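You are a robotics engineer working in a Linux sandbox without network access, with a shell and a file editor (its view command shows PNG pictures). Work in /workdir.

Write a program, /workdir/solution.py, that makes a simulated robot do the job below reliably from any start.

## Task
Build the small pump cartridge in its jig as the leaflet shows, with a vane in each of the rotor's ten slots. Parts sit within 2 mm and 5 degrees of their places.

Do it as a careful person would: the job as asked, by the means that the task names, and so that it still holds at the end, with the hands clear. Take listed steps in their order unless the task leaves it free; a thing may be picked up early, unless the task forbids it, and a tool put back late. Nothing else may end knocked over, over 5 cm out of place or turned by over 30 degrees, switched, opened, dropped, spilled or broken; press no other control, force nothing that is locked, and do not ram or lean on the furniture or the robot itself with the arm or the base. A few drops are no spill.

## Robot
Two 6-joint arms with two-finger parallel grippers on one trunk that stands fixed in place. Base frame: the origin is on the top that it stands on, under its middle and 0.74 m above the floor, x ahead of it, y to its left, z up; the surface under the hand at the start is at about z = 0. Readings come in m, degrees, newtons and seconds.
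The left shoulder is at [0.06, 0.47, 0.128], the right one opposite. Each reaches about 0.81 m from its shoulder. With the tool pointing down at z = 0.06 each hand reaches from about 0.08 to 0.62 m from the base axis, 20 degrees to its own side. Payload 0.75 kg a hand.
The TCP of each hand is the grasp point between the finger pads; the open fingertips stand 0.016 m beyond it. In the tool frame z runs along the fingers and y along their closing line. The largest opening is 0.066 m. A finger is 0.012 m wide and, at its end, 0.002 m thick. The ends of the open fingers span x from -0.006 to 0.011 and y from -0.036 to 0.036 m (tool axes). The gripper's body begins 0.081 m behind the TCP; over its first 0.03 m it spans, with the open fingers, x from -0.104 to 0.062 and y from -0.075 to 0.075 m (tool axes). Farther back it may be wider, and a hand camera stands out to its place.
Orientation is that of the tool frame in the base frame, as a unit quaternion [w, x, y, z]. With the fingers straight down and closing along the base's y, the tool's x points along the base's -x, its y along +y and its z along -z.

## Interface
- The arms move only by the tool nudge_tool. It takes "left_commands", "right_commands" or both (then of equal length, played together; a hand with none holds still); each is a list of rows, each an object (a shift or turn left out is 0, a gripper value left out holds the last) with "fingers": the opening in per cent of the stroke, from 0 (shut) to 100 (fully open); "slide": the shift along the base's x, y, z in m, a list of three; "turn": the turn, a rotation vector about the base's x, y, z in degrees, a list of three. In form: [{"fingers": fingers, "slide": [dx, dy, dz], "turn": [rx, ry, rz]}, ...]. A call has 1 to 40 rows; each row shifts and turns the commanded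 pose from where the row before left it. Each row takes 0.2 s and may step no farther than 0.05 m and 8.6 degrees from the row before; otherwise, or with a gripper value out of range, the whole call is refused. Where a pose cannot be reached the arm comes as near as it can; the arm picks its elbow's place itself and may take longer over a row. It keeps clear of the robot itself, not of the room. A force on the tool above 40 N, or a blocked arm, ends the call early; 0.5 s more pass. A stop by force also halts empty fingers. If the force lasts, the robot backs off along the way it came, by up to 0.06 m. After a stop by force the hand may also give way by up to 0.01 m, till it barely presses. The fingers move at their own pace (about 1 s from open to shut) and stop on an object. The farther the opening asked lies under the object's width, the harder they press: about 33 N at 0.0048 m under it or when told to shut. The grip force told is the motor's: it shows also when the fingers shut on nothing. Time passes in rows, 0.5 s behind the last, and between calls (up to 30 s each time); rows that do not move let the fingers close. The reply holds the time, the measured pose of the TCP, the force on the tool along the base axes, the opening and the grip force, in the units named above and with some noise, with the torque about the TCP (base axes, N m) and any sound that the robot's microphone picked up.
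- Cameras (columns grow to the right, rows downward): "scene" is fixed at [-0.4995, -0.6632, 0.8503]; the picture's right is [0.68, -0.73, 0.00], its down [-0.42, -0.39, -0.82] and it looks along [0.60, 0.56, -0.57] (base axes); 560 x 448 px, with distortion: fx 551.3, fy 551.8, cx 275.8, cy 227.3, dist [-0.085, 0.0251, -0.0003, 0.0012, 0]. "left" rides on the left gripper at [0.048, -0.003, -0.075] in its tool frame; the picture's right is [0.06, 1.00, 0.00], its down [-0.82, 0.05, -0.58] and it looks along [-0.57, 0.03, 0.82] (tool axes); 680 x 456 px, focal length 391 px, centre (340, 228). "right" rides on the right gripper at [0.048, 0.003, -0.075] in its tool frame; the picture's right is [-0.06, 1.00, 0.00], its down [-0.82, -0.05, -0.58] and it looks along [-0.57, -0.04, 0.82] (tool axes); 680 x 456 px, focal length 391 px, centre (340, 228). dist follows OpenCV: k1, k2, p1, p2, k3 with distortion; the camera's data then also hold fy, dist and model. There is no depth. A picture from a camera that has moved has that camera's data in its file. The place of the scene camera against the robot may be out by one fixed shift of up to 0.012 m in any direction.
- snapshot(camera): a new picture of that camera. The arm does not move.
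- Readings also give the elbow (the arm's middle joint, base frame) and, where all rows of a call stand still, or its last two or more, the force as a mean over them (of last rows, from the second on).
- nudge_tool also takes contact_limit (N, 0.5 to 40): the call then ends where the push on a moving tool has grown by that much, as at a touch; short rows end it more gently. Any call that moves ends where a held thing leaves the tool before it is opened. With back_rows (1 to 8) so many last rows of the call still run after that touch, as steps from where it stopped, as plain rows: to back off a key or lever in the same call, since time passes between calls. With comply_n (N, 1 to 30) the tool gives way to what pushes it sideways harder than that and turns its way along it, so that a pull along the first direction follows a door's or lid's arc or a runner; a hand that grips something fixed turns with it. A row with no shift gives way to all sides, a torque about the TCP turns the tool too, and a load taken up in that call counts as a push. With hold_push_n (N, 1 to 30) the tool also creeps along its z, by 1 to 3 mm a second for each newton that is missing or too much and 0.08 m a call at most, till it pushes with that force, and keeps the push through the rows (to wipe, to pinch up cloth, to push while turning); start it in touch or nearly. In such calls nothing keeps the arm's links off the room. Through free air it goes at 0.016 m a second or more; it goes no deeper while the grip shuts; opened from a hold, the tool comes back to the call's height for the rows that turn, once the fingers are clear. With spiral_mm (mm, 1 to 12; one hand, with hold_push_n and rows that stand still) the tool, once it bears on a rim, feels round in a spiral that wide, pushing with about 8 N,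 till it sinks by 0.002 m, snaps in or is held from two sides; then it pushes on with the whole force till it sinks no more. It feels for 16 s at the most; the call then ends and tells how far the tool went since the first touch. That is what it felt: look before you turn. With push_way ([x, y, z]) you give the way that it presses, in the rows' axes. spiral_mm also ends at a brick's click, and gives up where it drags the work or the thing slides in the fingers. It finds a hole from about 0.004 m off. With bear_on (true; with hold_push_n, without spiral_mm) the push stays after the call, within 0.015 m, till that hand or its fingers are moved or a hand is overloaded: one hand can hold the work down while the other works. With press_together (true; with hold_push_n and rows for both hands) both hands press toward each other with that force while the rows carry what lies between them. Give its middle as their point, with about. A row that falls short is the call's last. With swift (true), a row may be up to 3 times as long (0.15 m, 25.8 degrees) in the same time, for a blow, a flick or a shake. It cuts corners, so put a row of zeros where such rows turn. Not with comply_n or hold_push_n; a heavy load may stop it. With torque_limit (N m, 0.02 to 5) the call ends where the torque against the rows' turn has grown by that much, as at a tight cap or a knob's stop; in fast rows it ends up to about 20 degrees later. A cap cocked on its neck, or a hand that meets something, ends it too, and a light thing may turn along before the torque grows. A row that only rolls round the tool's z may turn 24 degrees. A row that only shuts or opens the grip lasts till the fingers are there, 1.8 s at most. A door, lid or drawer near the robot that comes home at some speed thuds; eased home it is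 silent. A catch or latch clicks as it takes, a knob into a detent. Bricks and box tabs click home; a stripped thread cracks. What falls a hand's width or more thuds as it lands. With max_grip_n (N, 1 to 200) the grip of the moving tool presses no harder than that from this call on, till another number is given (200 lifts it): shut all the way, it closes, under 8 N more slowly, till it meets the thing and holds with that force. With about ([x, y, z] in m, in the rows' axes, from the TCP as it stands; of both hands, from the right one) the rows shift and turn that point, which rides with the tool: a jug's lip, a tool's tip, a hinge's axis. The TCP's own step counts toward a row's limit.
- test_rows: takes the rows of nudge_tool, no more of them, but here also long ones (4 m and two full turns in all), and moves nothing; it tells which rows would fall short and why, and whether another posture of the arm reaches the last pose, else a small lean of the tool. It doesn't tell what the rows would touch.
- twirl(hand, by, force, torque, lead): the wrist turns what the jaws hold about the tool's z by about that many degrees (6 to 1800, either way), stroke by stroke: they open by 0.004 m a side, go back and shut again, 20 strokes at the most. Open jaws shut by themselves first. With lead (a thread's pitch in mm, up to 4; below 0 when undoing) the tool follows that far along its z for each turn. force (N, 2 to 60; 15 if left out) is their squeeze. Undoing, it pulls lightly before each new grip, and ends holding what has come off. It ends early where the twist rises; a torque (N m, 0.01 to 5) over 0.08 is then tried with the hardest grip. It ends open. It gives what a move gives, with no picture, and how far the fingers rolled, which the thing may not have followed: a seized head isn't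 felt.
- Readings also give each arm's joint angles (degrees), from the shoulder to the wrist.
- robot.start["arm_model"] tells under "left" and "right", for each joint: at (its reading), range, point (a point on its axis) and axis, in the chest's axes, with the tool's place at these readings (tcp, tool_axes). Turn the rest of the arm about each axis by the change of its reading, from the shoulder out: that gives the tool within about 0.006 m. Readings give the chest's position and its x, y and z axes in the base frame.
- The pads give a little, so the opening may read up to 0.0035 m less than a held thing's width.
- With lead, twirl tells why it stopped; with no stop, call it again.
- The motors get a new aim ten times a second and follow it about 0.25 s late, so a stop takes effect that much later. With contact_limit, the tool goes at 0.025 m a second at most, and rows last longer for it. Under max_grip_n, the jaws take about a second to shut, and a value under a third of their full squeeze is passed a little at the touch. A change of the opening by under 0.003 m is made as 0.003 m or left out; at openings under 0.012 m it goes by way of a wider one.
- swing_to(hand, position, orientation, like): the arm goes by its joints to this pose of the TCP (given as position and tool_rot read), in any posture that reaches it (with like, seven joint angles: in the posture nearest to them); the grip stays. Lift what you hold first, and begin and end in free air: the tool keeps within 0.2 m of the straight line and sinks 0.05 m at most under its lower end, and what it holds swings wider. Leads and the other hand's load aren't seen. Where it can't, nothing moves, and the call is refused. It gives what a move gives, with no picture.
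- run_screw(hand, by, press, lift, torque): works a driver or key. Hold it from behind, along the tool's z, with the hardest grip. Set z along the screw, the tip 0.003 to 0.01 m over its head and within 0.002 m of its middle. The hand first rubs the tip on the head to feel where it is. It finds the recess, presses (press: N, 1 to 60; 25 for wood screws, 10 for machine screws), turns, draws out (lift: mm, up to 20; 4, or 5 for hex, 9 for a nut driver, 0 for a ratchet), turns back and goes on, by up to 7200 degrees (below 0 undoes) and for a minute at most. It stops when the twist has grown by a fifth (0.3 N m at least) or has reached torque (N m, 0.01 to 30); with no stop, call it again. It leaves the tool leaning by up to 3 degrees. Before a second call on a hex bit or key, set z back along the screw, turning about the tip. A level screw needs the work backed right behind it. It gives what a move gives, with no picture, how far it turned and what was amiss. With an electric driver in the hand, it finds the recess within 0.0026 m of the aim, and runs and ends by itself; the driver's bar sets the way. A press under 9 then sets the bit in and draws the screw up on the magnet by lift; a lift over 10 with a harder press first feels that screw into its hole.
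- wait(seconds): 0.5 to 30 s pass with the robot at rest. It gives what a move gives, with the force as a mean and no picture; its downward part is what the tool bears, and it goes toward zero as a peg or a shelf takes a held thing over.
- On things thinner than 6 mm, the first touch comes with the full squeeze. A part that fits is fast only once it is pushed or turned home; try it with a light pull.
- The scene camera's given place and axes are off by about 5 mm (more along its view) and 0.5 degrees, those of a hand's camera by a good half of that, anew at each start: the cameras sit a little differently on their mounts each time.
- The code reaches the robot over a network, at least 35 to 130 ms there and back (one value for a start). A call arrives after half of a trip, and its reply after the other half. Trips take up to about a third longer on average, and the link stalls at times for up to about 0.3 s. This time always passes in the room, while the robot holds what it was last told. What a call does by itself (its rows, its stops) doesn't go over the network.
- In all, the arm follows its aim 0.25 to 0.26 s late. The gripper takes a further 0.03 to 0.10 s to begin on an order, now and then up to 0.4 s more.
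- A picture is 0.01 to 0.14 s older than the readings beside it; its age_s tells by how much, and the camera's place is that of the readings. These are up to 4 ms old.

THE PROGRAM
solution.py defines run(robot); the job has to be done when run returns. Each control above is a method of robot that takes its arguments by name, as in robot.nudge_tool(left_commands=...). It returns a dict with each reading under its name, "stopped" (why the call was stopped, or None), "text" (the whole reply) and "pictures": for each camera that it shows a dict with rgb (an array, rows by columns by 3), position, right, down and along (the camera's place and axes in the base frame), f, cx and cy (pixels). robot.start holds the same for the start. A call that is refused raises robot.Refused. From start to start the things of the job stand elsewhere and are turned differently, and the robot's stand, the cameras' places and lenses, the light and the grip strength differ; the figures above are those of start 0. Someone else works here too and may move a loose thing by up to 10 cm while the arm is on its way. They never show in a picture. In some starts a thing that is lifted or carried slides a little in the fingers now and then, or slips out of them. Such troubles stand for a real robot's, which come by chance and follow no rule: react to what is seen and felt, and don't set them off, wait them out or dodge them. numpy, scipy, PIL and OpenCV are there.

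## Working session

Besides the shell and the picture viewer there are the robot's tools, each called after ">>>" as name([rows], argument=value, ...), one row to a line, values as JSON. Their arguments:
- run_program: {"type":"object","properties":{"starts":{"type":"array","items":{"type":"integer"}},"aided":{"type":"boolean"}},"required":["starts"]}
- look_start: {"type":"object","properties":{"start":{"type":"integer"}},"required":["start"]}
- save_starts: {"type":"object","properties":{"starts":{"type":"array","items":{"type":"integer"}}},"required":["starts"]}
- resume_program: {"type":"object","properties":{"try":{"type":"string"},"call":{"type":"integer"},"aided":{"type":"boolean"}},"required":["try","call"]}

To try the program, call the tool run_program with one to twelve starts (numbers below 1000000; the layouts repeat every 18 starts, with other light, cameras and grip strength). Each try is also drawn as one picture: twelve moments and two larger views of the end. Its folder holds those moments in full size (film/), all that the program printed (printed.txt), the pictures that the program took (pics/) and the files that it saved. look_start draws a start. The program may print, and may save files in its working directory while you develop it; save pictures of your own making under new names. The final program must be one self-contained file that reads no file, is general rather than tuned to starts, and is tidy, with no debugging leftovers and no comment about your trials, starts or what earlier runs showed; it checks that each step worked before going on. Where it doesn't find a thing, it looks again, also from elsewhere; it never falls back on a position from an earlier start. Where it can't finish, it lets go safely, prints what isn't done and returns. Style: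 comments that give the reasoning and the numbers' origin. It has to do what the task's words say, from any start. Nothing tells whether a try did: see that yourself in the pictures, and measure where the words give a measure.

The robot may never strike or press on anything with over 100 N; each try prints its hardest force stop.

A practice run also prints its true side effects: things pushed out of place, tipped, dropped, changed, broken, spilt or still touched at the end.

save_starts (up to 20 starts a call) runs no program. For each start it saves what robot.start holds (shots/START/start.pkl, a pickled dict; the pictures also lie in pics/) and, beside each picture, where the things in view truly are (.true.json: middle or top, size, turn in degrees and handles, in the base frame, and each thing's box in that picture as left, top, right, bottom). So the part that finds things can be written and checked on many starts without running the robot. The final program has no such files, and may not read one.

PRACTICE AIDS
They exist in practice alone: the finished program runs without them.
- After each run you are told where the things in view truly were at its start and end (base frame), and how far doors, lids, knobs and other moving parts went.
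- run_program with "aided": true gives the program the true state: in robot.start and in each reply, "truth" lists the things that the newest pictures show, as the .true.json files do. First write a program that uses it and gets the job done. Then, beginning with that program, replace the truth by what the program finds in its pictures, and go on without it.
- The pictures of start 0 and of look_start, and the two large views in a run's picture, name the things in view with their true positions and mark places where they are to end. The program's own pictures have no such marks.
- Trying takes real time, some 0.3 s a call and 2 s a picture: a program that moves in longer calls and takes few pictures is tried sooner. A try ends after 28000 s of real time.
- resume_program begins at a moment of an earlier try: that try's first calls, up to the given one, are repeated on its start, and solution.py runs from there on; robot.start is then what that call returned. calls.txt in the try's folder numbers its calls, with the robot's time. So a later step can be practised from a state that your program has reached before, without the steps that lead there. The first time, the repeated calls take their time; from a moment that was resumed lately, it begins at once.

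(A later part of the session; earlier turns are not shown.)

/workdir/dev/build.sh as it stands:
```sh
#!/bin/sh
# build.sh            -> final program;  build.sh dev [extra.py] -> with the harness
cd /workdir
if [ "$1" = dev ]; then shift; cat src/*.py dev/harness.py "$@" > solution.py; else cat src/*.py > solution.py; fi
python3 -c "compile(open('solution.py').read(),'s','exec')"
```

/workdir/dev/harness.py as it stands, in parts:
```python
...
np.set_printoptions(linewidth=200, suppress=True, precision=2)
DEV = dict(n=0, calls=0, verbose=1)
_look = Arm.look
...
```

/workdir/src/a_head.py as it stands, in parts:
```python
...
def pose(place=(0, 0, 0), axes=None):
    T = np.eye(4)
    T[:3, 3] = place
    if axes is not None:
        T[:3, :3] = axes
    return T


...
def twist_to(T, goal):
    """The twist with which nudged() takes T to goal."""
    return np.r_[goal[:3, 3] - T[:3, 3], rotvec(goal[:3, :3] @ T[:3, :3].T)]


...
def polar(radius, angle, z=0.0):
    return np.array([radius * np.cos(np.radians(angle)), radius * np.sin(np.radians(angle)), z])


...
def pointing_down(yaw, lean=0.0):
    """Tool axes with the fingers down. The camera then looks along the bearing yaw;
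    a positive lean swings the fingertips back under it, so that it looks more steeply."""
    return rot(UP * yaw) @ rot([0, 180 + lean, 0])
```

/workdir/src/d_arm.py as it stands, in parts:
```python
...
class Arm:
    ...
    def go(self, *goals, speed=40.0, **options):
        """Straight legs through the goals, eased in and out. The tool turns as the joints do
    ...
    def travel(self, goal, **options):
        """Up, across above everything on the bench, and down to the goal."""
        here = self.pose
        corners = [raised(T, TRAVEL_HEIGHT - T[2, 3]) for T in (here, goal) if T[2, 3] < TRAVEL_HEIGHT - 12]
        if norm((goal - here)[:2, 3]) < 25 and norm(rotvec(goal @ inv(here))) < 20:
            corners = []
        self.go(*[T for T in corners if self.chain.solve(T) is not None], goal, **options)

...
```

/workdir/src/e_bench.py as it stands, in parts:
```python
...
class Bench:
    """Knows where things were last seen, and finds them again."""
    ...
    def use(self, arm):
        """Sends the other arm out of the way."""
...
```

>>> run_program(starts=[0,4,10,16,5,13])

```text
start 0: the program ran to its end; ended at 159 s after 97 calls; force stops 0; side effects: none; picture: runs/009_start0/film.png
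truly, at the start (base frame, m): slotted rotor middle [0.333, 0.179, 0.017], turned 109.0 degrees; small cam ring middle [0.122, 0.123, 0.017], turned 135.0 degrees; inlet cover middle [0.39, 0.047, 0.014], turned 22.0 degrees; small vane middle [0.156, -0.067, 0.021], turned 19.0 degrees; small vane middle [0.166, -0.096, 0.021], turned 19.0 degrees; small vane middle [0.175, -0.124, 0.021], turned 19.0 degrees; small vane middle [0.185, -0.152, 0.021], turned 19.0 degrees; small vane middle [0.195, -0.181, 0.021], turned 19.0 degrees; small vane middle [0.192, -0.055, 0.021], turned 19.0 degrees; small vane middle [0.201, -0.083, 0.021], turned 19.0 degrees; small vane middle [0.211, -0.112, 0.021], turned 19.0 degrees; small vane middle [0.221, -0.14, 0.021], turned 19.0 degrees; small vane middle [0.231, -0.168, 0.021], turned 19.0 degrees; outlet plate middle [0.27, 0.05, 0.041], turned -90.0 degrees; leaflet middle [0.573, 0.087, 0.133], turned -91.0 degrees; vane block middle [0.193, -0.118, 0.008], turned -71.0 degrees
truly, at the end (base frame, m): slotted rotor middle [0.333, 0.179, 0.017], turned 109.0 degrees; small cam ring middle [0.122, 0.123, 0.017], turned 135.0 degrees; inlet cover middle [0.39, 0.047, 0.014], turned 22.0 degrees; small vane middle [0.156, -0.067, 0.021], turned 19.0 degrees; small vane middle [0.166, -0.096, 0.021], turned 19.0 degrees; small vane middle [0.175, -0.124, 0.021], turned 19.0 degrees; small vane middle [0.185, -0.152, 0.021], turned 19.0 degrees; small vane middle [0.195, -0.181, 0.021], turned 19.0 degrees; small vane middle [0.192, -0.055, 0.021], turned 19.0 degrees; small vane middle [0.201, -0.083, 0.021], turned 19.0 degrees; small vane middle [0.211, -0.112, 0.021], turned 19.0 degrees; small vane middle [0.221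, -0.14, 0.021], turned 19.0 degrees; small vane middle [0.231, -0.168, 0.021], turned 19.0 degrees; outlet plate middle [0.27, 0.05, 0.041], turned -90.0 degrees; leaflet middle [0.573, 0.087, 0.133], turned -91.0 degrees; vane block middle [0.193, -0.118, 0.008], turned -71.0 degrees
113.6 3.0 y17.5 t2.0) sc 0.80 n263
 v10 find jig (265.0 52.4 8.9 y-1.6 t2.4) sc 0.86 n313
 v10 find rotor (264.7 51.6 7.6 y20.1 t3.2) sc 0.26 n284
 v10 find ring (265.1 54.1 3.0 y-1.5 t2.9) sc 0.45 n247
 v10 find cover (385.8 48.4 -0.4 y-70.0 t2.6) sc 0.78 n310
 v10 find block (532.3 -52.3 3.6 y-79.9 t0.6) sc 0.23 n284
 v11 find jig (258.3 34.0 0.6 y2.0 t1.3) sc 0.27 n368
 v11 find rotor (265.9 -14.7 7.7 y2.6 t1.6) sc 0.14 n295
 v11 find ring (188.7 -164.7 4.7 y-79.7 t0.7) sc 0.16 n312
 v11 find cover (224.7 -0.9 -15.6 y-3.6 t5.9) sc 0.15 n323
 v11 find block (183.8 -117.4 -0.0 y17.5 t2.6) sc 0.82 n305
 v12 find jig (263.9 47.0 4.1 y-1.6 t1.9) sc 0.85 n371
 v12 find rotor (355.4 29.1 -3.2 y6.1 t2.9) sc 0.20 n295
 v12 find ring (119.2 126.7 4.6 y43.3 t2.0) sc 0.65 n310
 v12 find cover (116.1 170.8 -10.7 y0.4 t5.0) sc 0.26 n327
 v12 find block (183.5 -117.3 0.0 y17.4 t2.4) sc 0.80 n305
 v13 find jig (202.6 -160.8 5.6 y-20.9 t4.4) sc 0.19 n338
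 v13 find rotor (153.4 -141.2 -1.3 y3.9 t3.1) sc 0.13 n294
 v13 find ring (201.7 -160.4 -1.6 y-78.5 t0.9) sc 0.22 n247
 v13 find cover (202.8 -150.9 1.2 y-27.0 t5.3) sc 0.14 n251
 v13 find block (188.2 -110.2 5.1 y17.3 t1.8) sc 0.80 n220
{'jig': ('(264.7 51.2 8.0 y-1.3 t2.1)', 0.86), 'rotor': ('(327.4 194.2 -3.6 y1.7 t2.4)', 0.74), 'ring': ('(119.6 139.5 -5.7 y45.1 t2.8)', 0.84), 'cover': ('(382.1 57.0 -3.9 y-68.0 t1.8)', 0.81), 'block': ('(183.8 -117.4 -0.0 y17.5 t2.6)', 0.82)}
 v14 find jig (264.7 50.2 6.3 y-1.8 t2.2) sc 0.87 n405
 v15 find jig (278.3 45.8 0.5 y-1.8 t0.2) sc 0.82 n365
 v16 find jig (276.0 44.6 3.7 y-1.8 t0.5) sc 0.85 n364
 v17 find jig (275.2 46.3 4.5 y-0.6 t0.3) sc 0.89 n402
 v18 find jig (275.8 45.8 4.9 y-0.5 t0.3) sc 0.87 n335
CAL True [ 0.06  0.54 -0.8  -2.1   0.71 -0.96] (275.5 45.9 5.4 y-0.6 t0.0)
 v19 find jig (276.2 47.0 5.5 y-0.6 t0.2) sc 0.90 n399
 v20 find block (197.5 -119.5 2.9 y18.3 t0.8) sc 0.79 n290
 v21 find jig (268.2 62.1 2.7 y0.9 t2.6) sc 0.90 n413
 v22 find jig (275.9 49.3 -0.4 y1.1 t0.3) sc 0.88 n402
 v23 find jig (279.7 50.9 2.6 y-1.3 t1.0) sc 0.85 n360
 v24 find jig (280.4 50.6 6.2 y0.8 t0.4) sc 0.86 n358
 v25 find jig (279.6 51.7 3.6 y0.5 t0.5) sc 0.90 n382
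CAL True [ 0.08 -0.22 -0.19 -0.9  -2.   -0.33] (279.3 51.3 4.4 y0.6 t0.0)
 v26 find jig (279.3 51.4 4.4 y0.3 t0.5) sc 0.91 n408
 v27 find rotor (342.5 180.5 1.5 y2.2 t1.4) sc 0.74 n290
 v28 find ring (131.6 123.2 -0.8 y45.5 t0.6) sc 0.76 n309
 v29 find cover (399.8 47.9 2.1 y-68.0 t0.5) sc 0.73 n290
time 159.4 14.550362017

start 4: the program ran to its end; ended at 161 s after 97 calls; force stops 0; side effects: none; picture: runs/009_start4/film.png
truly, at the start (base frame, m): slotted rotor middle [0.412, -0.072, 0.017], turned -142.0 degrees; small cam ring middle [0.237, 0.174, 0.017], turned 100.0 degrees; inlet cover middle [0.396, 0.193, 0.014], turned -159.0 degrees; small vane middle [0.153, -0.16, 0.021], turned 28.0 degrees; small vane middle [0.167, -0.186, 0.021], turned 28.0 degrees; small vane middle [0.181, -0.213, 0.021], turned 28.0 degrees; small vane middle [0.195, -0.239, 0.021], turned 28.0 degrees; small vane middle [0.187, -0.142, 0.021], turned 28.0 degrees; small vane middle [0.201, -0.168, 0.021], turned 28.0 degrees; small vane middle [0.215, -0.195, 0.021], turned 28.0 degrees; small vane middle [0.229, -0.221, 0.021], turned 28.0 degrees; small vane middle [0.243, -0.248, 0.021], turned 28.0 degrees; lid middle [0.62, 0.56, 0.153], turned -80.0 degrees; penetrating oil can middle [0.62, 0.56, 0.081], turned -80.0 degrees; vane block middle [0.198, -0.204, 0.008], turned -62.0 degrees; leaflet middle [0.589, -0.092, 0.133], turned -90.0 degrees
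truly, at the end (base frame, m): slotted rotor middle [0.412, -0.072, 0.017], turned -142.0 degrees; small cam ring middle [0.237, 0.174, 0.017], turned 100.0 degrees; inlet cover middle [0.396, 0.193, 0.014], turned -159.0 degrees; small vane middle [0.153, -0.16, 0.021], turned 28.0 degrees; small vane middle [0.167, -0.186, 0.021], turned 28.0 degrees; small vane middle [0.181, -0.213, 0.021], turned 28.0 degrees; small vane middle [0.195, -0.239, 0.021], turned 28.0 degrees; small vane middle [0.187, -0.142, 0.021], turned 28.0 degrees; small vane middle [0.201, -0.168, 0.021], turned 28.0 degrees; small vane middle [0.215, -0.195, 0.021], turned 28.0 degrees; small vane middle [0.229, -0.221, 0.021], turned 28.0 degrees; small vane middle [0.243, -0.248, 0.021], turned 28.0 degrees; outlet plate middle [0.27, 0.0, 0.041], turned -90.0 degrees; vane block middle [0.198, -0.204, 0.008], turned -62.0 degrees; leaflet middle [0.589, -0.092, 0.133], turned -90.0 degrees; lid middle [0.62, 0.56, 0.153], turned -80.0 degrees
ck (201.5 -194.8 -1.6 y29.9 t1.1) sc 0.75 n153
 v10 find jig (268.4 5.9 4.9 y2.1 t1.5) sc 0.88 n357
 v10 find rotor (413.3 -59.0 3.2 y3.8 t1.6) sc 0.69 n294
 v10 find ring (268.6 5.8 1.2 y1.5 t2.0) sc 0.51 n277
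 v10 find cover (435.1 -52.3 -17.6 y21.8 t3.1) sc 0.21 n326
 v10 find block (595.9 -92.3 -12.0 y90.4 t3.4) sc 0.34 n319
 v11 find jig (263.3 14.8 8.5 y1.9 t1.5) sc 0.86 n364
 v11 find rotor (262.0 12.1 8.7 y1.1 t2.5) sc 0.18 n294
 v11 find ring (263.1 15.0 4.7 y-45.2 t1.7) sc 0.43 n311
 v11 find cover (248.4 24.1 0.6 y-36.6 t3.8) sc 0.15 n326
 v11 find block (199.0 -190.0 -0.8 y29.8 t0.6) sc 0.79 n305
 v12 find jig (262.6 14.9 8.0 y2.0 t1.4) sc 0.87 n366
 v12 find rotor (262.2 13.3 8.3 y-1.7 t3.8) sc 0.18 n294
 v12 find ring (225.9 192.7 3.6 y11.6 t1.6) sc 0.71 n309
 v12 find cover (224.4 185.5 -5.7 y-45.7 t2.9) sc 0.23 n318
 v12 find block (198.6 -190.1 -0.9 y29.9 t0.7) sc 0.81 n305
 v13 find jig (208.4 -215.9 -6.5 y12.4 t2.8) sc 0.11 n416
 v13 find rotor (176.2 -165.6 1.9 y11.9 t2.8) sc 0.13 n292
 v13 find ring (219.3 -237.7 -0.4 y-64.9 t2.3) sc 0.15 n310
 v13 find cover (211.8 -226.5 -13.3 y-1.5 t0.9) sc 0.12 n318
 v13 find block (199.7 -196.2 0.6 y29.8 t2.2) sc 0.80 n291
{'jig': ('(264.7 2.1 4.9 y-2.9 t0.3)', 0.88), 'rotor': ('(413.2 -53.9 -0.4 y3.4 t1.6)', 0.71), 'ring': ('(240.7 168.2 0.2 y7.0 t0.6)', 0.81), 'cover': ('(393.7 195.0 -1.0 y-71.4 t0.6)', 0.82), 'block': ('(198.6 -190.1 -0.9 y29.9 t0.7)', 0.81)}
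 v14 find jig (268.7 8.1 2.1 y1.9 t1.2) sc 0.85 n424
 v15 find jig (266.1 1.1 -0.1 y2.0 t0.8) sc 0.81 n358
 v16 find jig (262.4 -1.6 0.3 y-0.6 t0.2) sc 0.87 n364
 v17 find jig (263.7 1.9 2.3 y-0.2 t0.2) sc 0.89 n405
 v18 find jig (263.9 1.3 3.0 y-0.1 t0.1) sc 0.86 n382
CAL True [-0.01 -0.07 -0.12  0.62  1.42  1.97] (263.8 1.2 3.3 y0.0 t0.0)
 v19 find jig (263.9 1.0 3.1 y0.1 t0.1) sc 0.84 n407
 v20 find rotor (404.8 -69.1 1.0 y0.9 t1.2) sc 0.74 n290
 v21 find block (192.3 -202.4 0.6 y27.9 t0.2) sc 0.79 n271
 v22 find jig (270.7 0.6 5.7 y-2.9 t0.4) sc 0.90 n423
 v23 find jig (269.9 -3.8 1.6 y-2.9 t0.6) sc 0.92 n395
 v24 find jig (268.5 -0.2 1.5 y-2.2 t0.8) sc 0.87 n369
 v25 find jig (269.4 -1.9 4.0 y-1.0 t0.2) sc 0.88 n361
 v26 find jig (268.3 -2.1 4.0 y-0.8 t0.2) sc 0.92 n379
CAL True [ 0.03  0.27 -0.27  0.82 -0.12  2.17] (268.1 -2.0 4.3 y-0.8 t0.0)
 v27 find jig (268.4 -1.9 4.3 y-0.7 t0.2) sc 0.90 n413
 v28 find ring (237.2 170.7 0.5 y8.8 t0.8) sc 0.71 n291
 v29 find cover (395.8 190.6 0.6 y-69.4 t0.3) sc 0.74 n309
time 160.4 14.317697514

start 10: the program ran to its end; ended at 126 s after 99 calls; force stops 0; side effects: none; picture: runs/009_start10/film.png
truly, at the start (base frame, m): slotted rotor middle [0.317, -0.075, 0.017], turned -81.0 degrees; small cam ring middle [0.065, 0.143, 0.017], turned -80.0 degrees; inlet cover middle [0.348, 0.115, 0.014], turned 25.0 degrees; small vane middle [0.11, -0.166, 0.021], turned -20.0 degrees; small vane middle [0.09, -0.222, 0.021], turned -20.0 degrees; small vane middle [0.08, -0.251, 0.021], turned -20.0 degrees; small vane middle [0.146, -0.179, 0.021], turned -20.0 degrees; small vane middle [0.136, -0.207, 0.021], turned -20.0 degrees; small vane middle [0.126, -0.235, 0.021], turned -20.0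 degrees; small vane middle [0.116, -0.263, 0.021], turned -20.0 degrees; lid middle [0.57, 0.51, 0.153], turned -80.0 degrees; penetrating oil can middle [0.57, 0.51, 0.081], turned -80.0 degrees; leaflet middle [0.515, -0.229, 0.133], turned -85.0 degrees; vane block middle [0.108, -0.229, 0.008], turned -110.0 degrees
truly, at the end (base frame, m): slotted rotor middle [0.317, -0.075, 0.017], turned -81.0 degrees; small cam ring middle [0.065, 0.143, 0.017], turned -80.0 degrees; inlet cover middle [0.348, 0.115, 0.014], turned 25.0 degrees; small vane middle [0.11, -0.166, 0.021], turned -20.0 degrees; small vane middle [0.09, -0.222, 0.021], turned -20.0 degrees; small vane middle [0.08, -0.251, 0.021], turned -20.0 degrees; small vane middle [0.136, -0.207, 0.021], turned -20.0 degrees; small vane middle [0.126, -0.235, 0.021], turned -20.0 degrees; small vane middle [0.116, -0.263, 0.021], turned -20.0 degrees; outlet plate middle [0.22, -0.05, 0.041], turned -90.0 degrees; vane block middle [0.108, -0.229, 0.008], turned -110.0 degrees; leaflet middle [0.515, -0.229, 0.133], turned -85.0 degrees; lid middle [0.57, 0.51, 0.153], turned -80.0 degrees; penetrating oil can middle [0.57, 0.51, 0.081], turned -80.0 degrees
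nd rotor (328.2 -101.7 -4.5 y-11.4 t4.0) sc 0.77 n293
 v10 find ring (349.8 61.2 -10.1 y64.2 t2.6) sc 0.29 n191
 v10 find cover (369.5 88.3 -18.8 y-68.0 t3.5) sc 0.73 n222
 v10 find block (436.9 -114.1 7.0 y7.5 t3.0) sc 0.27 n247
 v11 find jig (244.9 -84.2 -2.8 y-2.4 t4.8) sc 0.85 n390
 v11 find rotor (342.0 -112.2 -2.6 y-11.2 t4.5) sc 0.75 n295
 v11 find ring (245.0 -84.6 -6.2 y-88.3 t4.6) sc 0.43 n312
 v11 find cover (244.7 -82.5 14.4 y83.3 t4.3) sc 0.32 n325
 v11 find block (126.0 -256.9 1.9 y-21.9 t2.5) sc 0.80 n121
 v12 find jig (242.7 -81.5 -0.2 y-2.6 t4.6) sc 0.82 n333
 v12 find rotor (280.6 -98.4 -2.0 y-9.7 t3.7) sc 0.17 n277
 v12 find ring (244.5 -78.6 -5.9 y81.4 t3.4) sc 0.44 n269
 v12 find cover (96.0 124.6 -6.8 y7.4 t4.2) sc 0.37 n327
 v12 find block (267.6 -112.5 -7.0 y-86.7 t2.8) sc 0.22 n319
 v13 find jig (237.3 -80.9 -12.4 y-2.5 t4.6) sc 0.85 n419
 v13 find rotor (333.1 -108.8 -14.7 y-11.1 t4.3) sc 0.69 n295
 v13 find ring (238.3 -74.5 -10.7 y-10.7 t5.9) sc 0.33 n312
 v13 find cover (236.8 -77.7 4.0 y-50.2 t3.5) sc 0.34 n325
 v13 find block (128.8 -224.4 -6.8 y-22.5 t3.9) sc 0.69 n196
{'jig': ('(250.6 -61.0 4.0 y2.7 t4.9)', 0.86), 'rotor': ('(328.2 -101.7 -4.5 y-11.4 t4.0)', 0.77), 'ring': ('(87.4 122.0 -4.0 y12.5 t4.5)', 0.83), 'cover': ('(368.2 110.4 -3.0 y-62.1 t3.7)', 0.82), 'block': ('(128.8 -224.4 -6.8 y-22.5 t3.9)', 0.62)}
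 v14 find jig (234.3 -72.5 0.1 y-2.1 t4.8) sc 0.86 n410
 v15 find jig (228.7 -40.7 2.6 y-2.5 t0.2) sc 0.80 n358
 v16 find jig (224.8 -52.2 2.7 y0.8 t0.6) sc 0.85 n323
 v17 find jig (227.1 -46.4 3.7 y-0.2 t0.4) sc 0.91 n364
 v18 find jig (228.5 -47.5 4.9 y-0.0 t0.7) sc 0.87 n346
CAL True [-0.05 -0.33 -0.49  2.24 -2.61 -2.48] (228.4 -47.0 5.2 y0.0 t0.0)
 v19 find jig (228.2 -46.9 4.9 y0.1 t0.7) sc 0.86 n411
 v20 find rotor (325.3 -70.4 3.4 y-8.6 t1.1) sc 0.70 n292
 v21 find ring (71.3 145.6 -1.1 y10.4 t1.1) sc 0.70 n309
 v22 find block (147.1 -227.1 -6.5 y-72.9 t3.9) sc 0.00 n0
 v23 find jig (243.8 -47.7 -3.8 y3.6 t7.4) sc 0.38 n116
 v24 find jig (242.3 -46.5 -2.6 y2.6 t6.5) sc 0.34 n115
 v25 find jig (242.8 -47.0 -2.7 y3.0 t6.2) sc 0.37 n115
 v26 find jig (244.4 -52.6 -5.2 y2.9 t5.1) sc 0.35 n116
 v27 find jig (240.5 -62.7 5.4 y1.3 t3.2) sc 0.73 n83
CAL False [-0.    0.56  0.45  3.05  0.01  0.04] (222.2 -68.1 1.3 y1.8 t0.0)
 v28 find jig (222.4 -67.9 1.7 y2.5 t1.1) sc 0.77 n80
 v29 find ring (146.8 116.8 0.6 y-30.7 t4.5) sc 0.02 n127
 v30 find cover (342.0 94.5 -7.2 y-63.3 t3.1) sc 0.65 n315
time 126.2 14.057551691

start 16: the program ran to its end; ended at 150 s after 99 calls; force stops 0; side effects: none; picture: runs/009_start16/film.png
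truly, at the start (base frame, m): slotted rotor middle [0.309, 0.013, 0.017], turned 10.0 degrees; small cam ring middle [0.293, 0.378, 0.017], turned -160.0 degrees; inlet cover middle [0.26, 0.134, 0.014], turned -101.0 degrees; small vane middle [0.054, -0.092, 0.021], turned 6.0 degrees; small vane middle [0.057, -0.122, 0.021], turned 6.0 degrees; small vane middle [0.06, -0.152, 0.021], turned 6.0 degrees; small vane middle [0.064, -0.182, 0.021], turned 6.0 degrees; small vane middle [0.067, -0.211, 0.021], turned 6.0 degrees; small vane middle [0.092, -0.088, 0.021], turned 6.0 degrees; small vane middle [0.095, -0.118, 0.021], turned 6.0 degrees; small vane middle [0.098, -0.148, 0.021], turned 6.0 degrees; small vane middle [0.101, -0.178, 0.021], turned 6.0 degrees; small vane middle [0.104, -0.207, 0.021], turned 6.0 degrees; lid middle [0.52, 0.56, 0.153], turned -80.0 degrees; penetrating oil can middle [0.52, 0.56, 0.081], turned -80.0 degrees; box of nitrile gloves middle [0.52, -0.53, 0.033], turned -98.0 degrees
truly, at the end (base frame, m): slotted rotor middle [0.309, 0.013, 0.017], turned 10.0 degrees; small cam ring middle [0.293, 0.378, 0.017], turned -160.0 degrees; inlet cover middle [0.26, 0.134, 0.014], turned -101.0 degrees; small vane middle [0.054, -0.092, 0.021], turned 6.0 degrees; small vane middle [0.057, -0.122, 0.021], turned 6.0 degrees; small vane middle [0.06, -0.152, 0.021], turned 6.0 degrees; small vane middle [0.064, -0.182, 0.021], turned 6.0 degrees; small vane middle [0.067, -0.211, 0.021], turned 6.0 degrees; small vane middle [0.092, -0.088, 0.021], turned 6.0 degrees; small vane middle [0.095, -0.118, 0.021], turned 6.0 degrees; small vane middle [0.098, -0.148, 0.021], turned 6.0 degrees; small vane middle [0.101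, -0.178, 0.021], turned 6.0 degrees; small vane middle [0.104, -0.207, 0.021], turned 6.0 degrees; outlet plate middle [0.17, 0.0, 0.041], turned -90.0 degrees; vane block middle [0.079, -0.15, 0.008], turned -84.0 degrees; leaflet middle [0.484, -0.061, 0.133], turned -90.0 degrees
82.1 27.8 11.4 y-4.9 t3.4) sc 0.82 n119
 v10 find rotor (323.3 33.6 8.6 y4.8 t5.1) sc 0.77 n204
 v10 find ring (536.5 22.6 -2.2 y-17.8 t2.4) sc 0.26 n308
 v10 find cover (439.7 -191.9 -5.5 y0.5 t6.7) sc 0.24 n259
 v10 find block (455.2 -138.7 -2.2 y90.2 t2.6) sc 0.34 n177
 v11 find jig (190.4 14.5 14.8 y-5.3 t3.3) sc 0.87 n412
 v11 find rotor (189.7 15.4 12.2 y18.7 t5.4) sc 0.25 n294
 v11 find ring (195.1 25.8 -1.5 y-86.2 t6.3) sc 0.37 n312
 v11 find cover (176.5 59.4 3.8 y2.2 t4.2) sc 0.20 n325
 v11 find block (87.2 -125.3 2.0 y0.8 t4.2) sc 0.81 n277
 v12 find jig (189.7 15.0 15.0 y-5.2 t3.4) sc 0.87 n413
 v12 find rotor (331.0 18.3 14.7 y4.8 t3.5) sc 0.80 n296
 v12 find ring (294.1 144.5 -3.5 y-16.8 t4.4) sc 0.52 n311
 v12 find cover (199.9 45.4 0.7 y86.9 t1.8) sc 0.23 n326
 v12 find block (86.4 -124.4 1.2 y0.8 t3.5) sc 0.80 n276
 v13 find jig (472.1 -196.4 -2.2 y-65.1 t5.0) sc 0.20 n402
 v13 find rotor (445.0 -234.8 5.0 y-12.0 t3.9) sc 0.17 n294
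 v13 find ring (455.5 -199.8 -1.3 y91.6 t5.7) sc 0.23 n312
 v13 find cover (469.6 -180.7 0.2 y-63.5 t0.8) sc 0.26 n325
 v13 find block (102.5 -156.4 -5.1 y0.8 t2.8) sc 0.61 n177
{'jig': ('(191.7 19.4 7.5 y-5.2 t3.4)', 0.88), 'rotor': ('(331.0 18.3 14.7 y4.8 t3.5)', 0.8), 'ring': ('(294.5 371.4 -1.7 y-71.8 t0.2)', 0.77), 'cover': ('(257.3 128.3 -0.4 y-13.1 t1.0)', 0.78), 'block': ('(87.2 -125.3 2.0 y0.8 t4.2)', 0.81)}
 v14 find jig (172.8 18.4 5.0 y-5.2 t3.5) sc 0.88 n421
 v15 find jig (155.4 10.8 2.2 y-5.2 t1.3) sc 0.88 n379
 v16 find jig (157.5 0.4 0.1 y-0.5 t0.5) sc 0.88 n335
 v17 find jig (158.5 0.7 4.8 y0.4 t0.3) sc 0.87 n329
 v18 find jig (158.5 1.5 5.8 y0.7 t0.1) sc 0.85 n298
CAL True [ 0.02  0.43 -0.54  0.64  3.3  -5.89] (158.6 1.4 5.8 y0.6 t0.0)
 v19 find jig (157.7 2.4 6.0 y0.7 t0.3) sc 0.89 n413
 v20 find rotor (296.2 15.4 2.9 y10.3 t1.7) sc 0.78 n285
 v21 find block (68.8 -148.3 2.9 y6.9 t0.1) sc 0.71 n247
 v22 find jig (165.4 -3.8 4.7 y-1.6 t0.6) sc 0.88 n419
 v23 find jig (167.7 -1.9 0.7 y-1.6 t0.0) sc 0.88 n419
 v24 find jig (170.8 -1.3 -0.3 y-1.6 t0.8) sc 0.84 n357
 v25 find jig (167.4 -0.5 -1.0 y1.6 t0.1) sc 0.90 n398
CAL True [-0.01 -0.16  1.03 -0.01 -0.43  2.48] (168.0 0.6 0.2 y0.8 t0.0)
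 v26 find jig (167.6 0.8 0.1 y0.9 t0.0) sc 0.90 n398
 v27 find rotor (306.6 11.6 -3.2 y10.5 t0.7) sc 0.74 n291
 v28 find ring (290.1 376.9 -3.5 y-69.6 t1.0) sc 0.63 n298
 v29 find cover (256.9 133.9 -2.6 y-10.8 t0.3) sc 0.75 n312
 v30 find block (78.3 -151.7 -3.7 y7.1 t0.7) sc 0.71 n268
time 149.4 14.746420673

start 5: the program ran to its end; ended at 148 s after 97 calls; force stops 0; side effects: none; picture: runs/009_start5/film.png
truly, at the start (base frame, m): slotted rotor middle [0.04, 0.198, 0.017], turned -147.0 degrees; small cam ring middle [0.302, 0.461, 0.017], turned -63.0 degrees; inlet cover middle [0.293, 0.291, 0.014], turned 155.0 degrees; small vane middle [0.205, -0.033, 0.021], turned 23.0 degrees; small vane middle [0.216, -0.06, 0.021], turned 23.0 degrees; small vane middle [0.228, -0.088, 0.021], turned 23.0 degrees; small vane middle [0.24, -0.116, 0.021], turned 23.0 degrees; small vane middle [0.251, -0.143, 0.021], turned 23.0 degrees; small vane middle [0.24, -0.018, 0.021], turned 23.0 degrees; small vane middle [0.251, -0.045, 0.021], turned 23.0 degrees; small vane middle [0.263, -0.073, 0.021], turned 23.0 degrees; small vane middle [0.275, -0.101, 0.021], turned 23.0 degrees; small vane middle [0.286, -0.128, 0.021], turned 23.0 degrees; outlet plate middle [0.27, 0.15, 0.041], turned -90.0 degrees; vane block middle [0.245, -0.08, 0.008], turned -67.0 degrees; leaflet middle [0.535, 0.079, 0.133], turned -71.0 degrees
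truly, at the end (base frame, m): slotted rotor middle [0.04, 0.198, 0.017], turned -147.0 degrees; small cam ring middle [0.302, 0.461, 0.017], turned -63.0 degrees; inlet cover middle [0.293, 0.291, 0.014], turned 155.0 degrees; small vane middle [0.205, -0.033, 0.021], turned 23.0 degrees; small vane middle [0.216, -0.06, 0.021], turned 23.0 degrees; small vane middle [0.228, -0.088, 0.021], turned 23.0 degrees; small vane middle [0.24, -0.116, 0.021], turned 23.0 degrees; small vane middle [0.251, -0.143, 0.021], turned 23.0 degrees; small vane middle [0.24, -0.018, 0.021], turned 23.0 degrees; small vane middle [0.251, -0.045, 0.021], turned 23.0 degrees; small vane middle [0.263, -0.073, 0.021], turned 23.0 degrees; small vane middle [0.275, -0.101, 0.021], turned 23.0 degrees; small vane middle [0.286, -0.128, 0.021], turned 23.0 degrees; vane block middle [0.245, -0.08, 0.008], turned -67.0 degrees; outlet plate middle [0.27, 0.15, 0.041], turned -90.0 degrees; leaflet middle [0.535, 0.079, 0.133], turned -71.0 degrees
 n305
 v10 find jig (559.2 -25.8 -5.9 y-78.0 t0.7) sc 0.22 n404
 v10 find rotor (531.2 88.7 4.0 y-9.7 t7.2) sc 0.15 n295
 v10 find ring (579.5 -16.3 -17.2 y-50.9 t4.3) sc 0.24 n308
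 v10 find cover (524.5 -50.2 17.3 y31.0 t5.8) sc 0.26 n325
 v10 find block (240.5 -68.9 5.0 y21.7 t1.3) sc 0.81 n83
 v11 find jig (234.7 -107.2 6.3 y-19.5 t4.4) sc 0.13 n383
 v11 find rotor (247.1 -118.3 5.8 y-3.4 t4.2) sc 0.11 n293
 v11 find ring (252.5 -107.2 -8.9 y-44.5 t1.9) sc 0.19 n313
 v11 find cover (266.9 -123.7 9.9 y26.5 t2.6) sc 0.14 n285
 v11 find block (240.9 -70.6 3.3 y21.8 t1.7) sc 0.78 n305
 v12 find jig (268.9 157.5 14.1 y-1.1 t1.9) sc 0.79 n377
 v12 find rotor (269.5 160.7 8.8 y10.6 t3.5) sc 0.20 n294
 v12 find ring (269.4 158.9 9.3 y-86.8 t2.8) sc 0.38 n308
 v12 find cover (287.4 160.7 -3.2 y-34.5 t4.6) sc 0.16 n313
 v12 find block (240.8 -70.1 3.1 y21.9 t1.7) sc 0.77 n297
 v13 find jig (265.5 -118.0 -1.0 y72.6 t3.3) sc 0.15 n284
 v13 find rotor (228.5 -134.6 7.7 y2.7 t3.4) sc 0.16 n140
 v13 find ring (246.5 -110.3 4.0 y-22.3 t3.8) sc 0.17 n159
 v13 find cover (261.5 -118.1 2.6 y15.0 t1.4) sc 0.14 n231
 v13 find block (247.9 -69.1 4.9 y22.0 t1.8) sc 0.82 n108
{'jig': ('(264.6 157.4 2.4 y-1.7 t1.8)', 0.86), 'rotor': ('(33.2 210.2 -2.9 y-5.8 t2.0)', 0.66), 'ring': ('(294.6 455.5 -2.4 y24.9 t1.5)', 0.76), 'cover': ('(280.2 285.9 3.0 y64.1 t1.5)', 0.74), 'block': ('(235.1 -71.7 -1.5 y21.1 t2.0)', 0.8)}
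 v14 find jig (265.2 157.1 9.6 y-1.3 t1.9) sc 0.82 n386
 v15 find jig (268.5 148.6 -1.0 y-1.0 t0.2) sc 0.82 n366
 v16 find jig (265.8 147.4 3.8 y-0.6 t0.2) sc 0.83 n369
 v17 find jig (265.4 146.9 4.9 y-0.5 t0.2) sc 0.89 n316
 v18 find jig (265.6 147.8 3.4 y-0.4 t0.1) sc 0.87 n331
CAL True [-0.05 -0.07  0.54 -0.72  1.14 -0.99] (265.6 147.3 3.0 y-0.3 t0.0)
 v19 find block (240.8 -82.3 -0.5 y22.7 t0.3) sc 0.69 n276
 v20 find jig (266.0 157.6 4.9 y-1.4 t2.1) sc 0.82 n418
 v21 find jig (277.9 149.2 1.9 y-1.5 t0.1) sc 0.87 n392
 v22 find jig (275.6 153.7 1.6 y-1.1 t0.3) sc 0.82 n346
 v23 find jig (278.1 151.9 4.6 y-0.5 t0.2) sc 0.90 n375
 v24 find jig (275.8 152.1 5.5 y-0.3 t0.2) sc 0.89 n368
CAL True [ 0.   -0.2  -0.   -0.72 -1.51  1.25] (275.8 152.4 5.3 y-0.3 t0.0)
 v25 find jig (275.8 152.1 5.6 y-0.2 t0.3) sc 0.85 n409
 v26 find rotor (44.4 201.3 0.9 y-4.0 t2.6) sc 0.69 n262
 v27 find ring (306.5 463.0 1.2 y26.1 t0.2) sc 0.70 n308
 v28 find cover (298.7 292.9 1.5 y65.1 t1.0) sc 0.76 n313
 v29 find block (252.4 -78.6 3.3 y22.8 t0.3) sc 0.76 n199
time 147.8 14.564140345

start 13: the program ran to its end; ended at 142 s after 100 calls; force stops 0; side effects: none; picture: runs/009_start13/film.png
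truly, at the start (base frame, m): slotted rotor middle [0.091, 0.081, 0.017], turned -116.0 degrees; small cam ring middle [0.251, 0.24, 0.017], turned 156.0 degrees; inlet cover middle [0.457, 0.316, 0.014], turned -124.0 degrees; small vane middle [0.242, -0.114, 0.021], turned -1.0 degrees; small vane middle [0.242, -0.144, 0.021], turned -1.0 degrees; small vane middle [0.241, -0.174, 0.021], turned -1.0 degrees; small vane middle [0.241, -0.204, 0.021], turned -1.0 degrees; small vane middle [0.24, -0.234, 0.021], turned -1.0 degrees; small vane middle [0.28, -0.115, 0.021], turned -1.0 degrees; small vane middle [0.28, -0.145, 0.021], turned -1.0 degrees; small vane middle [0.279, -0.175, 0.021], turned -1.0 degrees; small vane middle [0.279, -0.205, 0.021], turned -1.0 degrees; small vane middle [0.278, -0.235, 0.021], turned -1.0 degrees; outlet plate middle [0.27, 0.05, 0.041], turned -90.0 degrees; leaflet middle [0.496, -0.128, 0.133], turned -97.0 degrees; vane block middle [0.26, -0.174, 0.008], turned -91.0 degrees
truly, at the end (base frame, m): slotted rotor middle [0.091, 0.081, 0.017], turned -116.0 degrees; small cam ring middle [0.251, 0.24, 0.017], turned 156.0 degrees; inlet cover middle [0.457, 0.316, 0.014], turned -124.0 degrees; small vane middle [0.242, -0.114, 0.021], turned -1.0 degrees; small vane middle [0.242, -0.144, 0.021], turned -1.0 degrees; small vane middle [0.241, -0.174, 0.021], turned -1.0 degrees; small vane middle [0.241, -0.204, 0.021], turned -1.0 degrees; small vane middle [0.24, -0.234, 0.021], turned -1.0 degrees; small vane middle [0.28, -0.115, 0.021], turned -1.0 degrees; small vane middle [0.28, -0.145, 0.021], turned -1.0 degrees; small vane middle [0.279, -0.175, 0.021], turned -1.0 degrees; small vane middle [0.279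, -0.205, 0.021], turned -1.0 degrees; small vane middle [0.278, -0.235, 0.021], turned -1.0 degrees; outlet plate middle [0.27, 0.05, 0.041], turned -90.0 degrees; leaflet middle [0.496, -0.128, 0.133], turned -97.0 degrees; vane block middle [0.26, -0.174, 0.008], turned -91.0 degrees
sc 0.45 n300
 v10 find cover (450.1 -260.7 -3.7 y-80.9 t3.4) sc 0.26 n275
 v10 find block (442.1 -104.3 -9.4 y-6.6 t13.5) sc 0.34 n283
 v11 find jig (259.4 -198.7 -1.1 y0.4 t0.6) sc 0.20 n278
 v11 find rotor (233.9 2.3 1.8 y15.2 t1.0) sc 0.14 n295
 v11 find ring (245.1 -212.8 -8.4 y-24.1 t6.7) sc 0.18 n267
 v11 find cover (261.6 -226.9 5.2 y3.2 t2.7) sc 0.17 n277
 v11 find block (255.1 -168.2 -0.8 y-0.5 t1.1) sc 0.77 n269
 v12 find jig (261.3 54.9 6.7 y0.4 t1.1) sc 0.82 n368
 v12 find rotor (257.5 51.1 11.8 y0.5 t4.8) sc 0.20 n294
 v12 find ring (261.8 55.2 2.4 y83.0 t1.6) sc 0.39 n310
 v12 find cover (257.3 96.6 -1.2 y21.0 t1.7) sc 0.19 n327
 v12 find block (254.4 -168.0 -1.4 y-0.7 t1.1) sc 0.77 n263
 v13 find jig (433.1 -218.4 -8.4 y-7.2 t1.4) sc 0.20 n401
 v13 find rotor (436.1 -306.5 8.3 y9.3 t7.0) sc 0.19 n224
 v13 find ring (416.4 -244.3 7.7 y-5.5 t2.1) sc 0.27 n311
 v13 find cover (439.3 -233.0 0.8 y-46.9 t1.2) sc 0.29 n325
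 v13 find block (256.9 -167.9 1.0 y-0.6 t1.4) sc 0.74 n228
{'jig': ('(266.5 34.5 14.3 y1.7 t3.0)', 0.85), 'rotor': ('(88.9 57.6 5.1 y-7.2 t2.5)', 0.75), 'ring': ('(257.3 224.4 3.0 y68.1 t3.1)', 0.77), 'cover': ('(464.8 308.1 3.6 y-32.1 t2.2)', 0.73), 'block': ('(255.1 -168.2 -0.8 y-0.5 t1.1)', 0.77)}
 v14 find jig (266.7 52.9 6.0 y0.3 t0.9) sc 0.84 n404
 v15 find jig (270.3 49.3 1.3 y0.3 t0.3) sc 0.77 n363
 v16 find jig (270.8 49.2 1.4 y-1.1 t0.3) sc 0.81 n381
 v17 find jig (268.8 49.1 1.8 y-0.3 t0.4) sc 0.88 n407
 v18 find jig (270.6 47.5 4.9 y-0.3 t0.1) sc 0.87 n386
CAL True [-0.06  0.19 -0.37 -0.85  0.89  0.57] (270.9 47.3 5.1 y-0.2 t0.0)
 v19 find jig (270.4 48.3 5.3 y-0.2 t0.3) sc 0.88 n407
 v20 find rotor (92.8 80.1 1.1 y-8.8 t0.3) sc 0.68 n294
 !! t113.3 right stopped in row 13 (right hand): the arm was blocked; the commanded pose is now the measured one {} (342.0 -29.2 143.3)
 v21 find block (260.5 -176.3 1.0 y-0.9 t0.7) sc 0.70 n102
 v22 find jig (272.0 34.9 10.0 y1.3 t2.9) sc 0.85 n226
 v23 find jig (264.1 50.0 0.3 y1.2 t0.1) sc 0.87 n226
 v24 find jig (263.5 50.0 0.3 y1.3 t0.2) sc 0.86 n226
 v25 find jig (263.9 50.3 0.4 y1.3 t0.1) sc 0.86 n226
 v26 find jig (264.1 50.3 0.3 y1.2 t0.0) sc 0.86 n226
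CAL True [-0.03  0.5   0.45 -0.31  1.94 -0.03] (264.3 50.3 0.2 y1.2 t0.0)
 v27 find jig (264.3 50.3 0.4 y1.2 t0.0) sc 0.86 n228
 v28 find rotor (109.2 108.8 8.5 y-22.3 t2.9) sc 0.16 n72
 v29 find ring (242.6 239.8 -4.8 y67.6 t0.7) sc 0.74 n278
 v30 find cover (447.3 316.0 -4.6 y-32.6 t0.2) sc 0.66 n285
time 141.5 14.959459962
```

```bash
cd /workdir && sed -n '44,60p' runs/009_start10/moves.txt; echo; sed -n '44,56p' runs/009_start13/moves.txt; grep -v snapshot runs/009_start10/calls.txt | sed -n '43,50p' | cut -c1-300
```

```text
44 t88.3 r (237.2 -81.2 112.9) F[1. 1. 3.] w65.9 g0 sent 0   
45 t90.4 r (218.3 -62.1 137.4) F[ -5. -10.  -2.] w65.9 g0 sent 5 [-18.   19.6  31.   -9.2   3.4  -5.5] op66.0 
46 t91.2 r (218.4 -62.0 137.5) F[-4. -9. -2.] w65.9 g0 sent 0   
47 t94.5 r (324.1 -113.6 139.4) F[2. 4. 3.] w65.9 g0 sent 12 [104.9 -55.9  -0.1   0.4   2.6  29.3] op66.0 
48 t95.3 r (324.1 -113.7 139.2) F[2. 4. 3.] w65.9 g0 sent 0   
49 t98.5 r (158.5 64.2 145.5) F[ -2. -15.  -4.] w65.9 g0 sent 16 [-188.1  209.6  -19.4   18.    12.1   59. ] op66.0 
50 t99.2 r (158.5 64.1 145.8) F[ -3. -14.  -5.] w65.9 g0 sent 0   
51 t100.3 r (157.3 54.9 134.3) F[ 3. 18.  2.] w65.9 g0 sent 14 [ -14.5 -298.5  -24.1   -8.6  -15.2    9.6] op66.0 
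52 t101.1 r (157.3 54.7 134.2) F[ 4. 17.  3.] w65.9 g0 sent 0   
53 t102.0 r (157.3 54.7 134.4) F[ 4. 15.  2.] w65.9 g0 sent 0   
54 t102.7 r (157.0 53.1 143.6) F[ 0.  1. -4.] w65.9 g0 sent 32 [  81.7 -443.4  108.6  -10.2   -8.5 -141.4]  
55 t103.5 l (250.2 389.1 240.6) F[1. 0. 0.] w65.9 g0 sent 0   
56 t106.1 l (232.7 152.0 189.8) F[-1. 15. -0.] w65.0 g0 sent 16 [ -41.9 -383.1  -76.2   -3.1   -3.7  -71.6] op66.0 
57 t106.8 l (233.1 151.5 189.8) F[-1. 13. -1.] w65.0 g0 sent 0   
58 t107.9 l (233.4 151.3 190.0) F[-2. 14. -0.] w65.0 g0 sent 15 [ -55.8 -198.7  -55.7   -3.4   -7.5   43.7] op66.0 
59 t108.6 l (233.5 151.2 190.1) F[-1. 14.  0.] w65.0 g0 sent 0   
60 t109.5 l (233.7 151.0 190.2) F[-1. 13.  1.] w65.0 g0 sent 9 [ -25.4 -141.2  -73.6  -15.4   -8.8  -25.9] op66.0 

44 t88.9 r (262.1 22.9 113.8) F[2. 7. 2.] w66.1 g0 sent 0   
45 t96.4 r (264.3 54.6 132.7) F[4. 9. 4.] w66.1 g0 sent 31 [   2.5   32.    23.5    0.9   15.  -126.5] op66.0 
46 t97.2 r (264.3 54.6 132.6) F[5. 9. 3.] w66.1 g0 sent 0   
47 t105.0 r (192.7 57.5 154.2) F[-1. -2.  1.] w66.1 g0 sent 53 [-103.1    6.   -21.4   69.     6.4  227. ] op66.0 
48 t108.5 r (181.9 62.0 116.6) F[4. 8. 5.] w66.1 g0 
49 t109.3 r (181.8 62.0 116.5) F[3. 7. 5.] w66.1 g0 sent 0   
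50 t113.3 r (342.0 -29.2 143.3) F[1. 1. 0.] w66.1 g0 sent 12 [  79.9 -238.6   -2.1  -13.3  -33.7  -19.7] op66.0 
51 t114.1 r (342.0 -29.2 143.3) F[1. 0. 0.] w66.1 g0 sent 0   
52 t115.2 r (342.0 -29.2 143.4) F[2. 0. 1.] w66.1 g0 sent 0   
53 t116.2 r (342.0 -29.2 143.4) F[0. 0. 0.] w66.1 g0 sent 27 [ -91.  -360.9   96.1   13.6  -13.2 -120. ]  
54 t117.1 l (251.6 391.3 240.7) F[ 0. -1.  1.] w66.1 g0 sent 0   
55 t119.7 l (258.4 159.5 187.7) F[-6.  6. -4.] w66.1 g0 sent 14 [   9.6 -327.4  -69.4    5.     8.9  -63.3] op66.0 
56 t120.5 l (258.5 159.3 187.8) F[-4.  6. -3.] w66.1 g0 sent 0   
61 90.4 s nudge_tool
62 91.2 s nudge_tool
64 94.5 s nudge_tool
65 95.3 s nudge_tool
67 98.5 s nudge_tool
68 99.2 s nudge_tool
70 100.3 s nudge_tool
71 101.1 s nudge_tool
```

View /workdir/runs/009_start10/film.png

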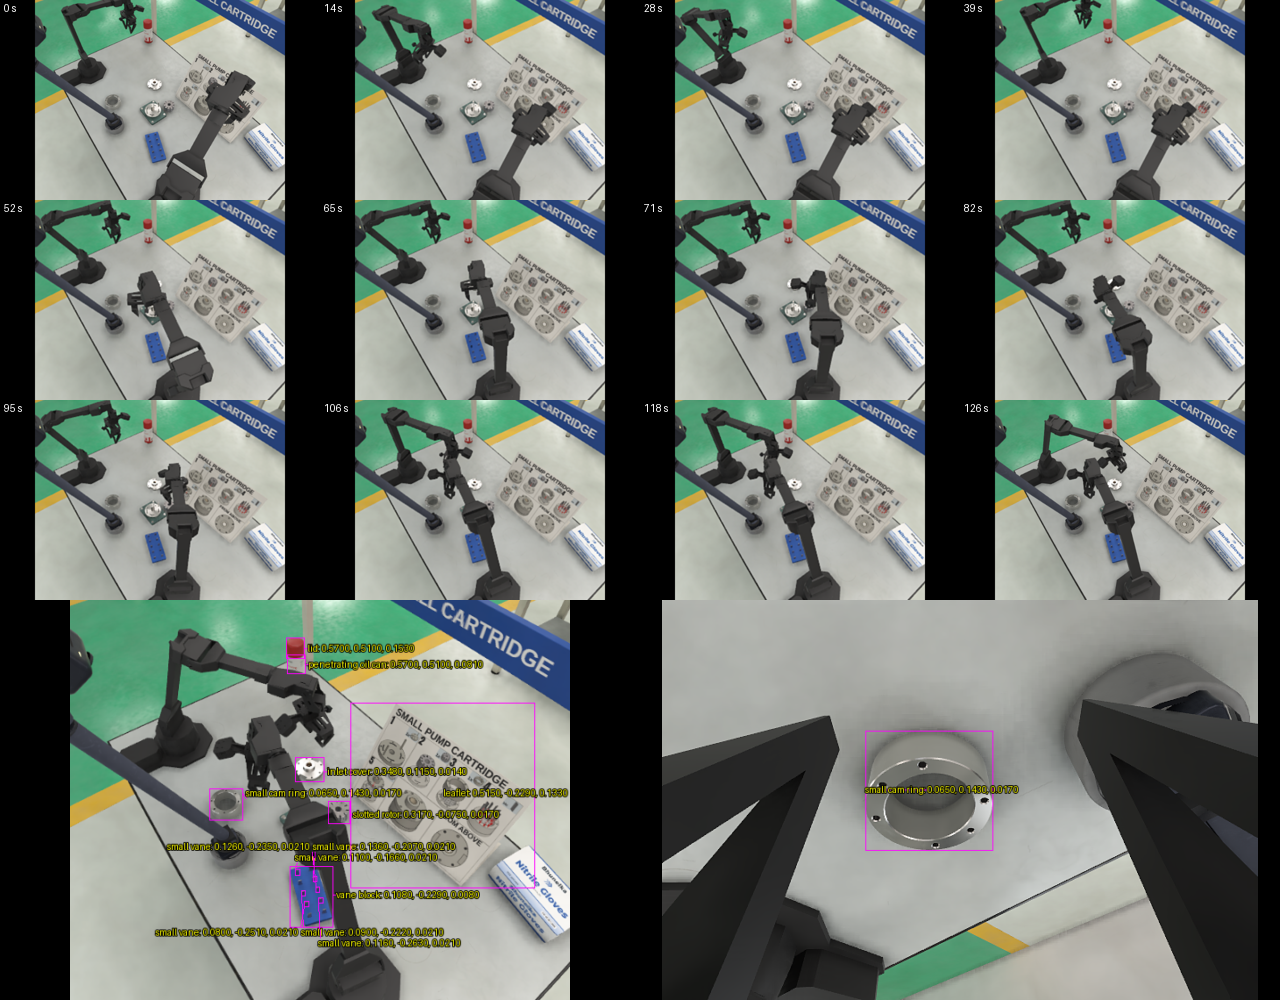

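```bash
cd /workdir && python3 - <<'E'
p='dev/harness.py';s=open(p).read()
s=s.replace("DEV = dict(","import builtins\n_LOG = open('log.txt', 'a', buffering=1)\ndef print(*a, file=None, **k): builtins.print(*a, file=file or _LOG, **k)\nDEV = dict(")
open(p,'w').write(s)
E
cat > dev/x2.py <<'E'
def rows_to(a,b,n):
    tw=twist_to(a,b);return [{'slide':(tw[:3]/n/1000).tolist(),'turn':(tw[3:]/n).tolist()}]*n
def run(robot):
    b=Bench(robot);L=b.arms[0];b.use(L);out=[]
    for yaw in(0,90,180,-90):
      for z in(45,150):
        for az in(0,50,90):
            S=pose(polar(240,az,z),pointing_down(yaw));E=pose(polar(60,az,z),pointing_down(yaw))
            if az==0 and z==45: L.travel(pose([240,150,200],pointing_down(yaw)))
            r=robot.test_rows(left_commands=rows_to(L.reading,S,1)+rows_to(S,E,36))
            out.append((yaw,z,az,r));print(yaw,z,az,{k:v for k,v in r.items() if k!='text'} if len(out)<3 else '',r['text'][:400])
    L.travel(pose([200,100,150],pointing_down(180)));L.go(pose([60,30,150],pointing_down(180)));print(L.reply['text'],list(L.reply))
    L.go(pose([200,100,150],pointing_down(180)));print(L.reply['text'])
    L.go(pose([300,100,150],pointing_down(180)));print(L.reply['text'])
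E
dev/build.sh dev dev/x2.py
```

```text
(no output)
```

>>> run_program(starts=[11])

```text
start 11: the program ran to its end; ended at 41 s after 36 calls; force stops 0; side effects: none; picture: runs/010_start11/film.png
truly, at the start (base frame, m): slotted rotor middle [0.195, 0.345, 0.017], turned -82.0 degrees; small cam ring middle [0.302, 0.509, 0.017], turned 72.0 degrees; inlet cover middle [0.417, 0.143, 0.014], turned 173.0 degrees; small vane middle [0.219, 0.046, 0.021], turned -3.0 degrees; small vane middle [0.218, 0.016, 0.021], turned -3.0 degrees; small vane middle [0.216, -0.014, 0.021], turned -3.0 degrees; small vane middle [0.214, -0.044, 0.021], turned -3.0 degrees; small vane middle [0.213, -0.073, 0.021], turned -3.0 degrees; small vane middle [0.257, 0.044, 0.021], turned -3.0 degrees; small vane middle [0.256, 0.014, 0.021], turned -3.0 degrees; small vane middle [0.254, -0.016, 0.021], turned -3.0 degrees; small vane middle [0.252, -0.046, 0.021], turned -3.0 degrees; small vane middle [0.251, -0.076, 0.021], turned -3.0 degrees; vane block middle [0.235, -0.015, 0.008], turned -93.0 degrees; outlet plate middle [0.27, 0.15, 0.041], turned -90.0 degrees; leaflet middle [0.586, 0.065, 0.133], turned -89.0 degrees
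truly, at the end (base frame, m): slotted rotor middle [0.195, 0.345, 0.017], turned -82.0 degrees; small cam ring middle [0.302, 0.509, 0.017], turned 72.0 degrees; inlet cover middle [0.417, 0.143, 0.014], turned 173.0 degrees; small vane middle [0.219, 0.046, 0.021], turned -3.0 degrees; small vane middle [0.218, 0.016, 0.021], turned -3.0 degrees; small vane middle [0.216, -0.014, 0.021], turned -3.0 degrees; small vane middle [0.214, -0.044, 0.021], turned -3.0 degrees; small vane middle [0.213, -0.073, 0.021], turned -3.0 degrees; small vane middle [0.257, 0.044, 0.021], turned -3.0 degrees; small vane middle [0.256, 0.014, 0.021], turned -3.0 degrees; small vane middle [0.254, -0.016, 0.021], turned -3.0 degrees; small vane middle [0.252, -0.046, 0.021], turned -3.0 degrees; small vane middle [0.251, -0.076, 0.021], turned -3.0 degrees; outlet plate middle [0.27, 0.15, 0.041], turned -90.0 degrees; vane block middle [0.235, -0.015, 0.008], turned -93.0 degrees; leaflet middle [0.586, 0.065, 0.133], turned -89.0 degrees
```

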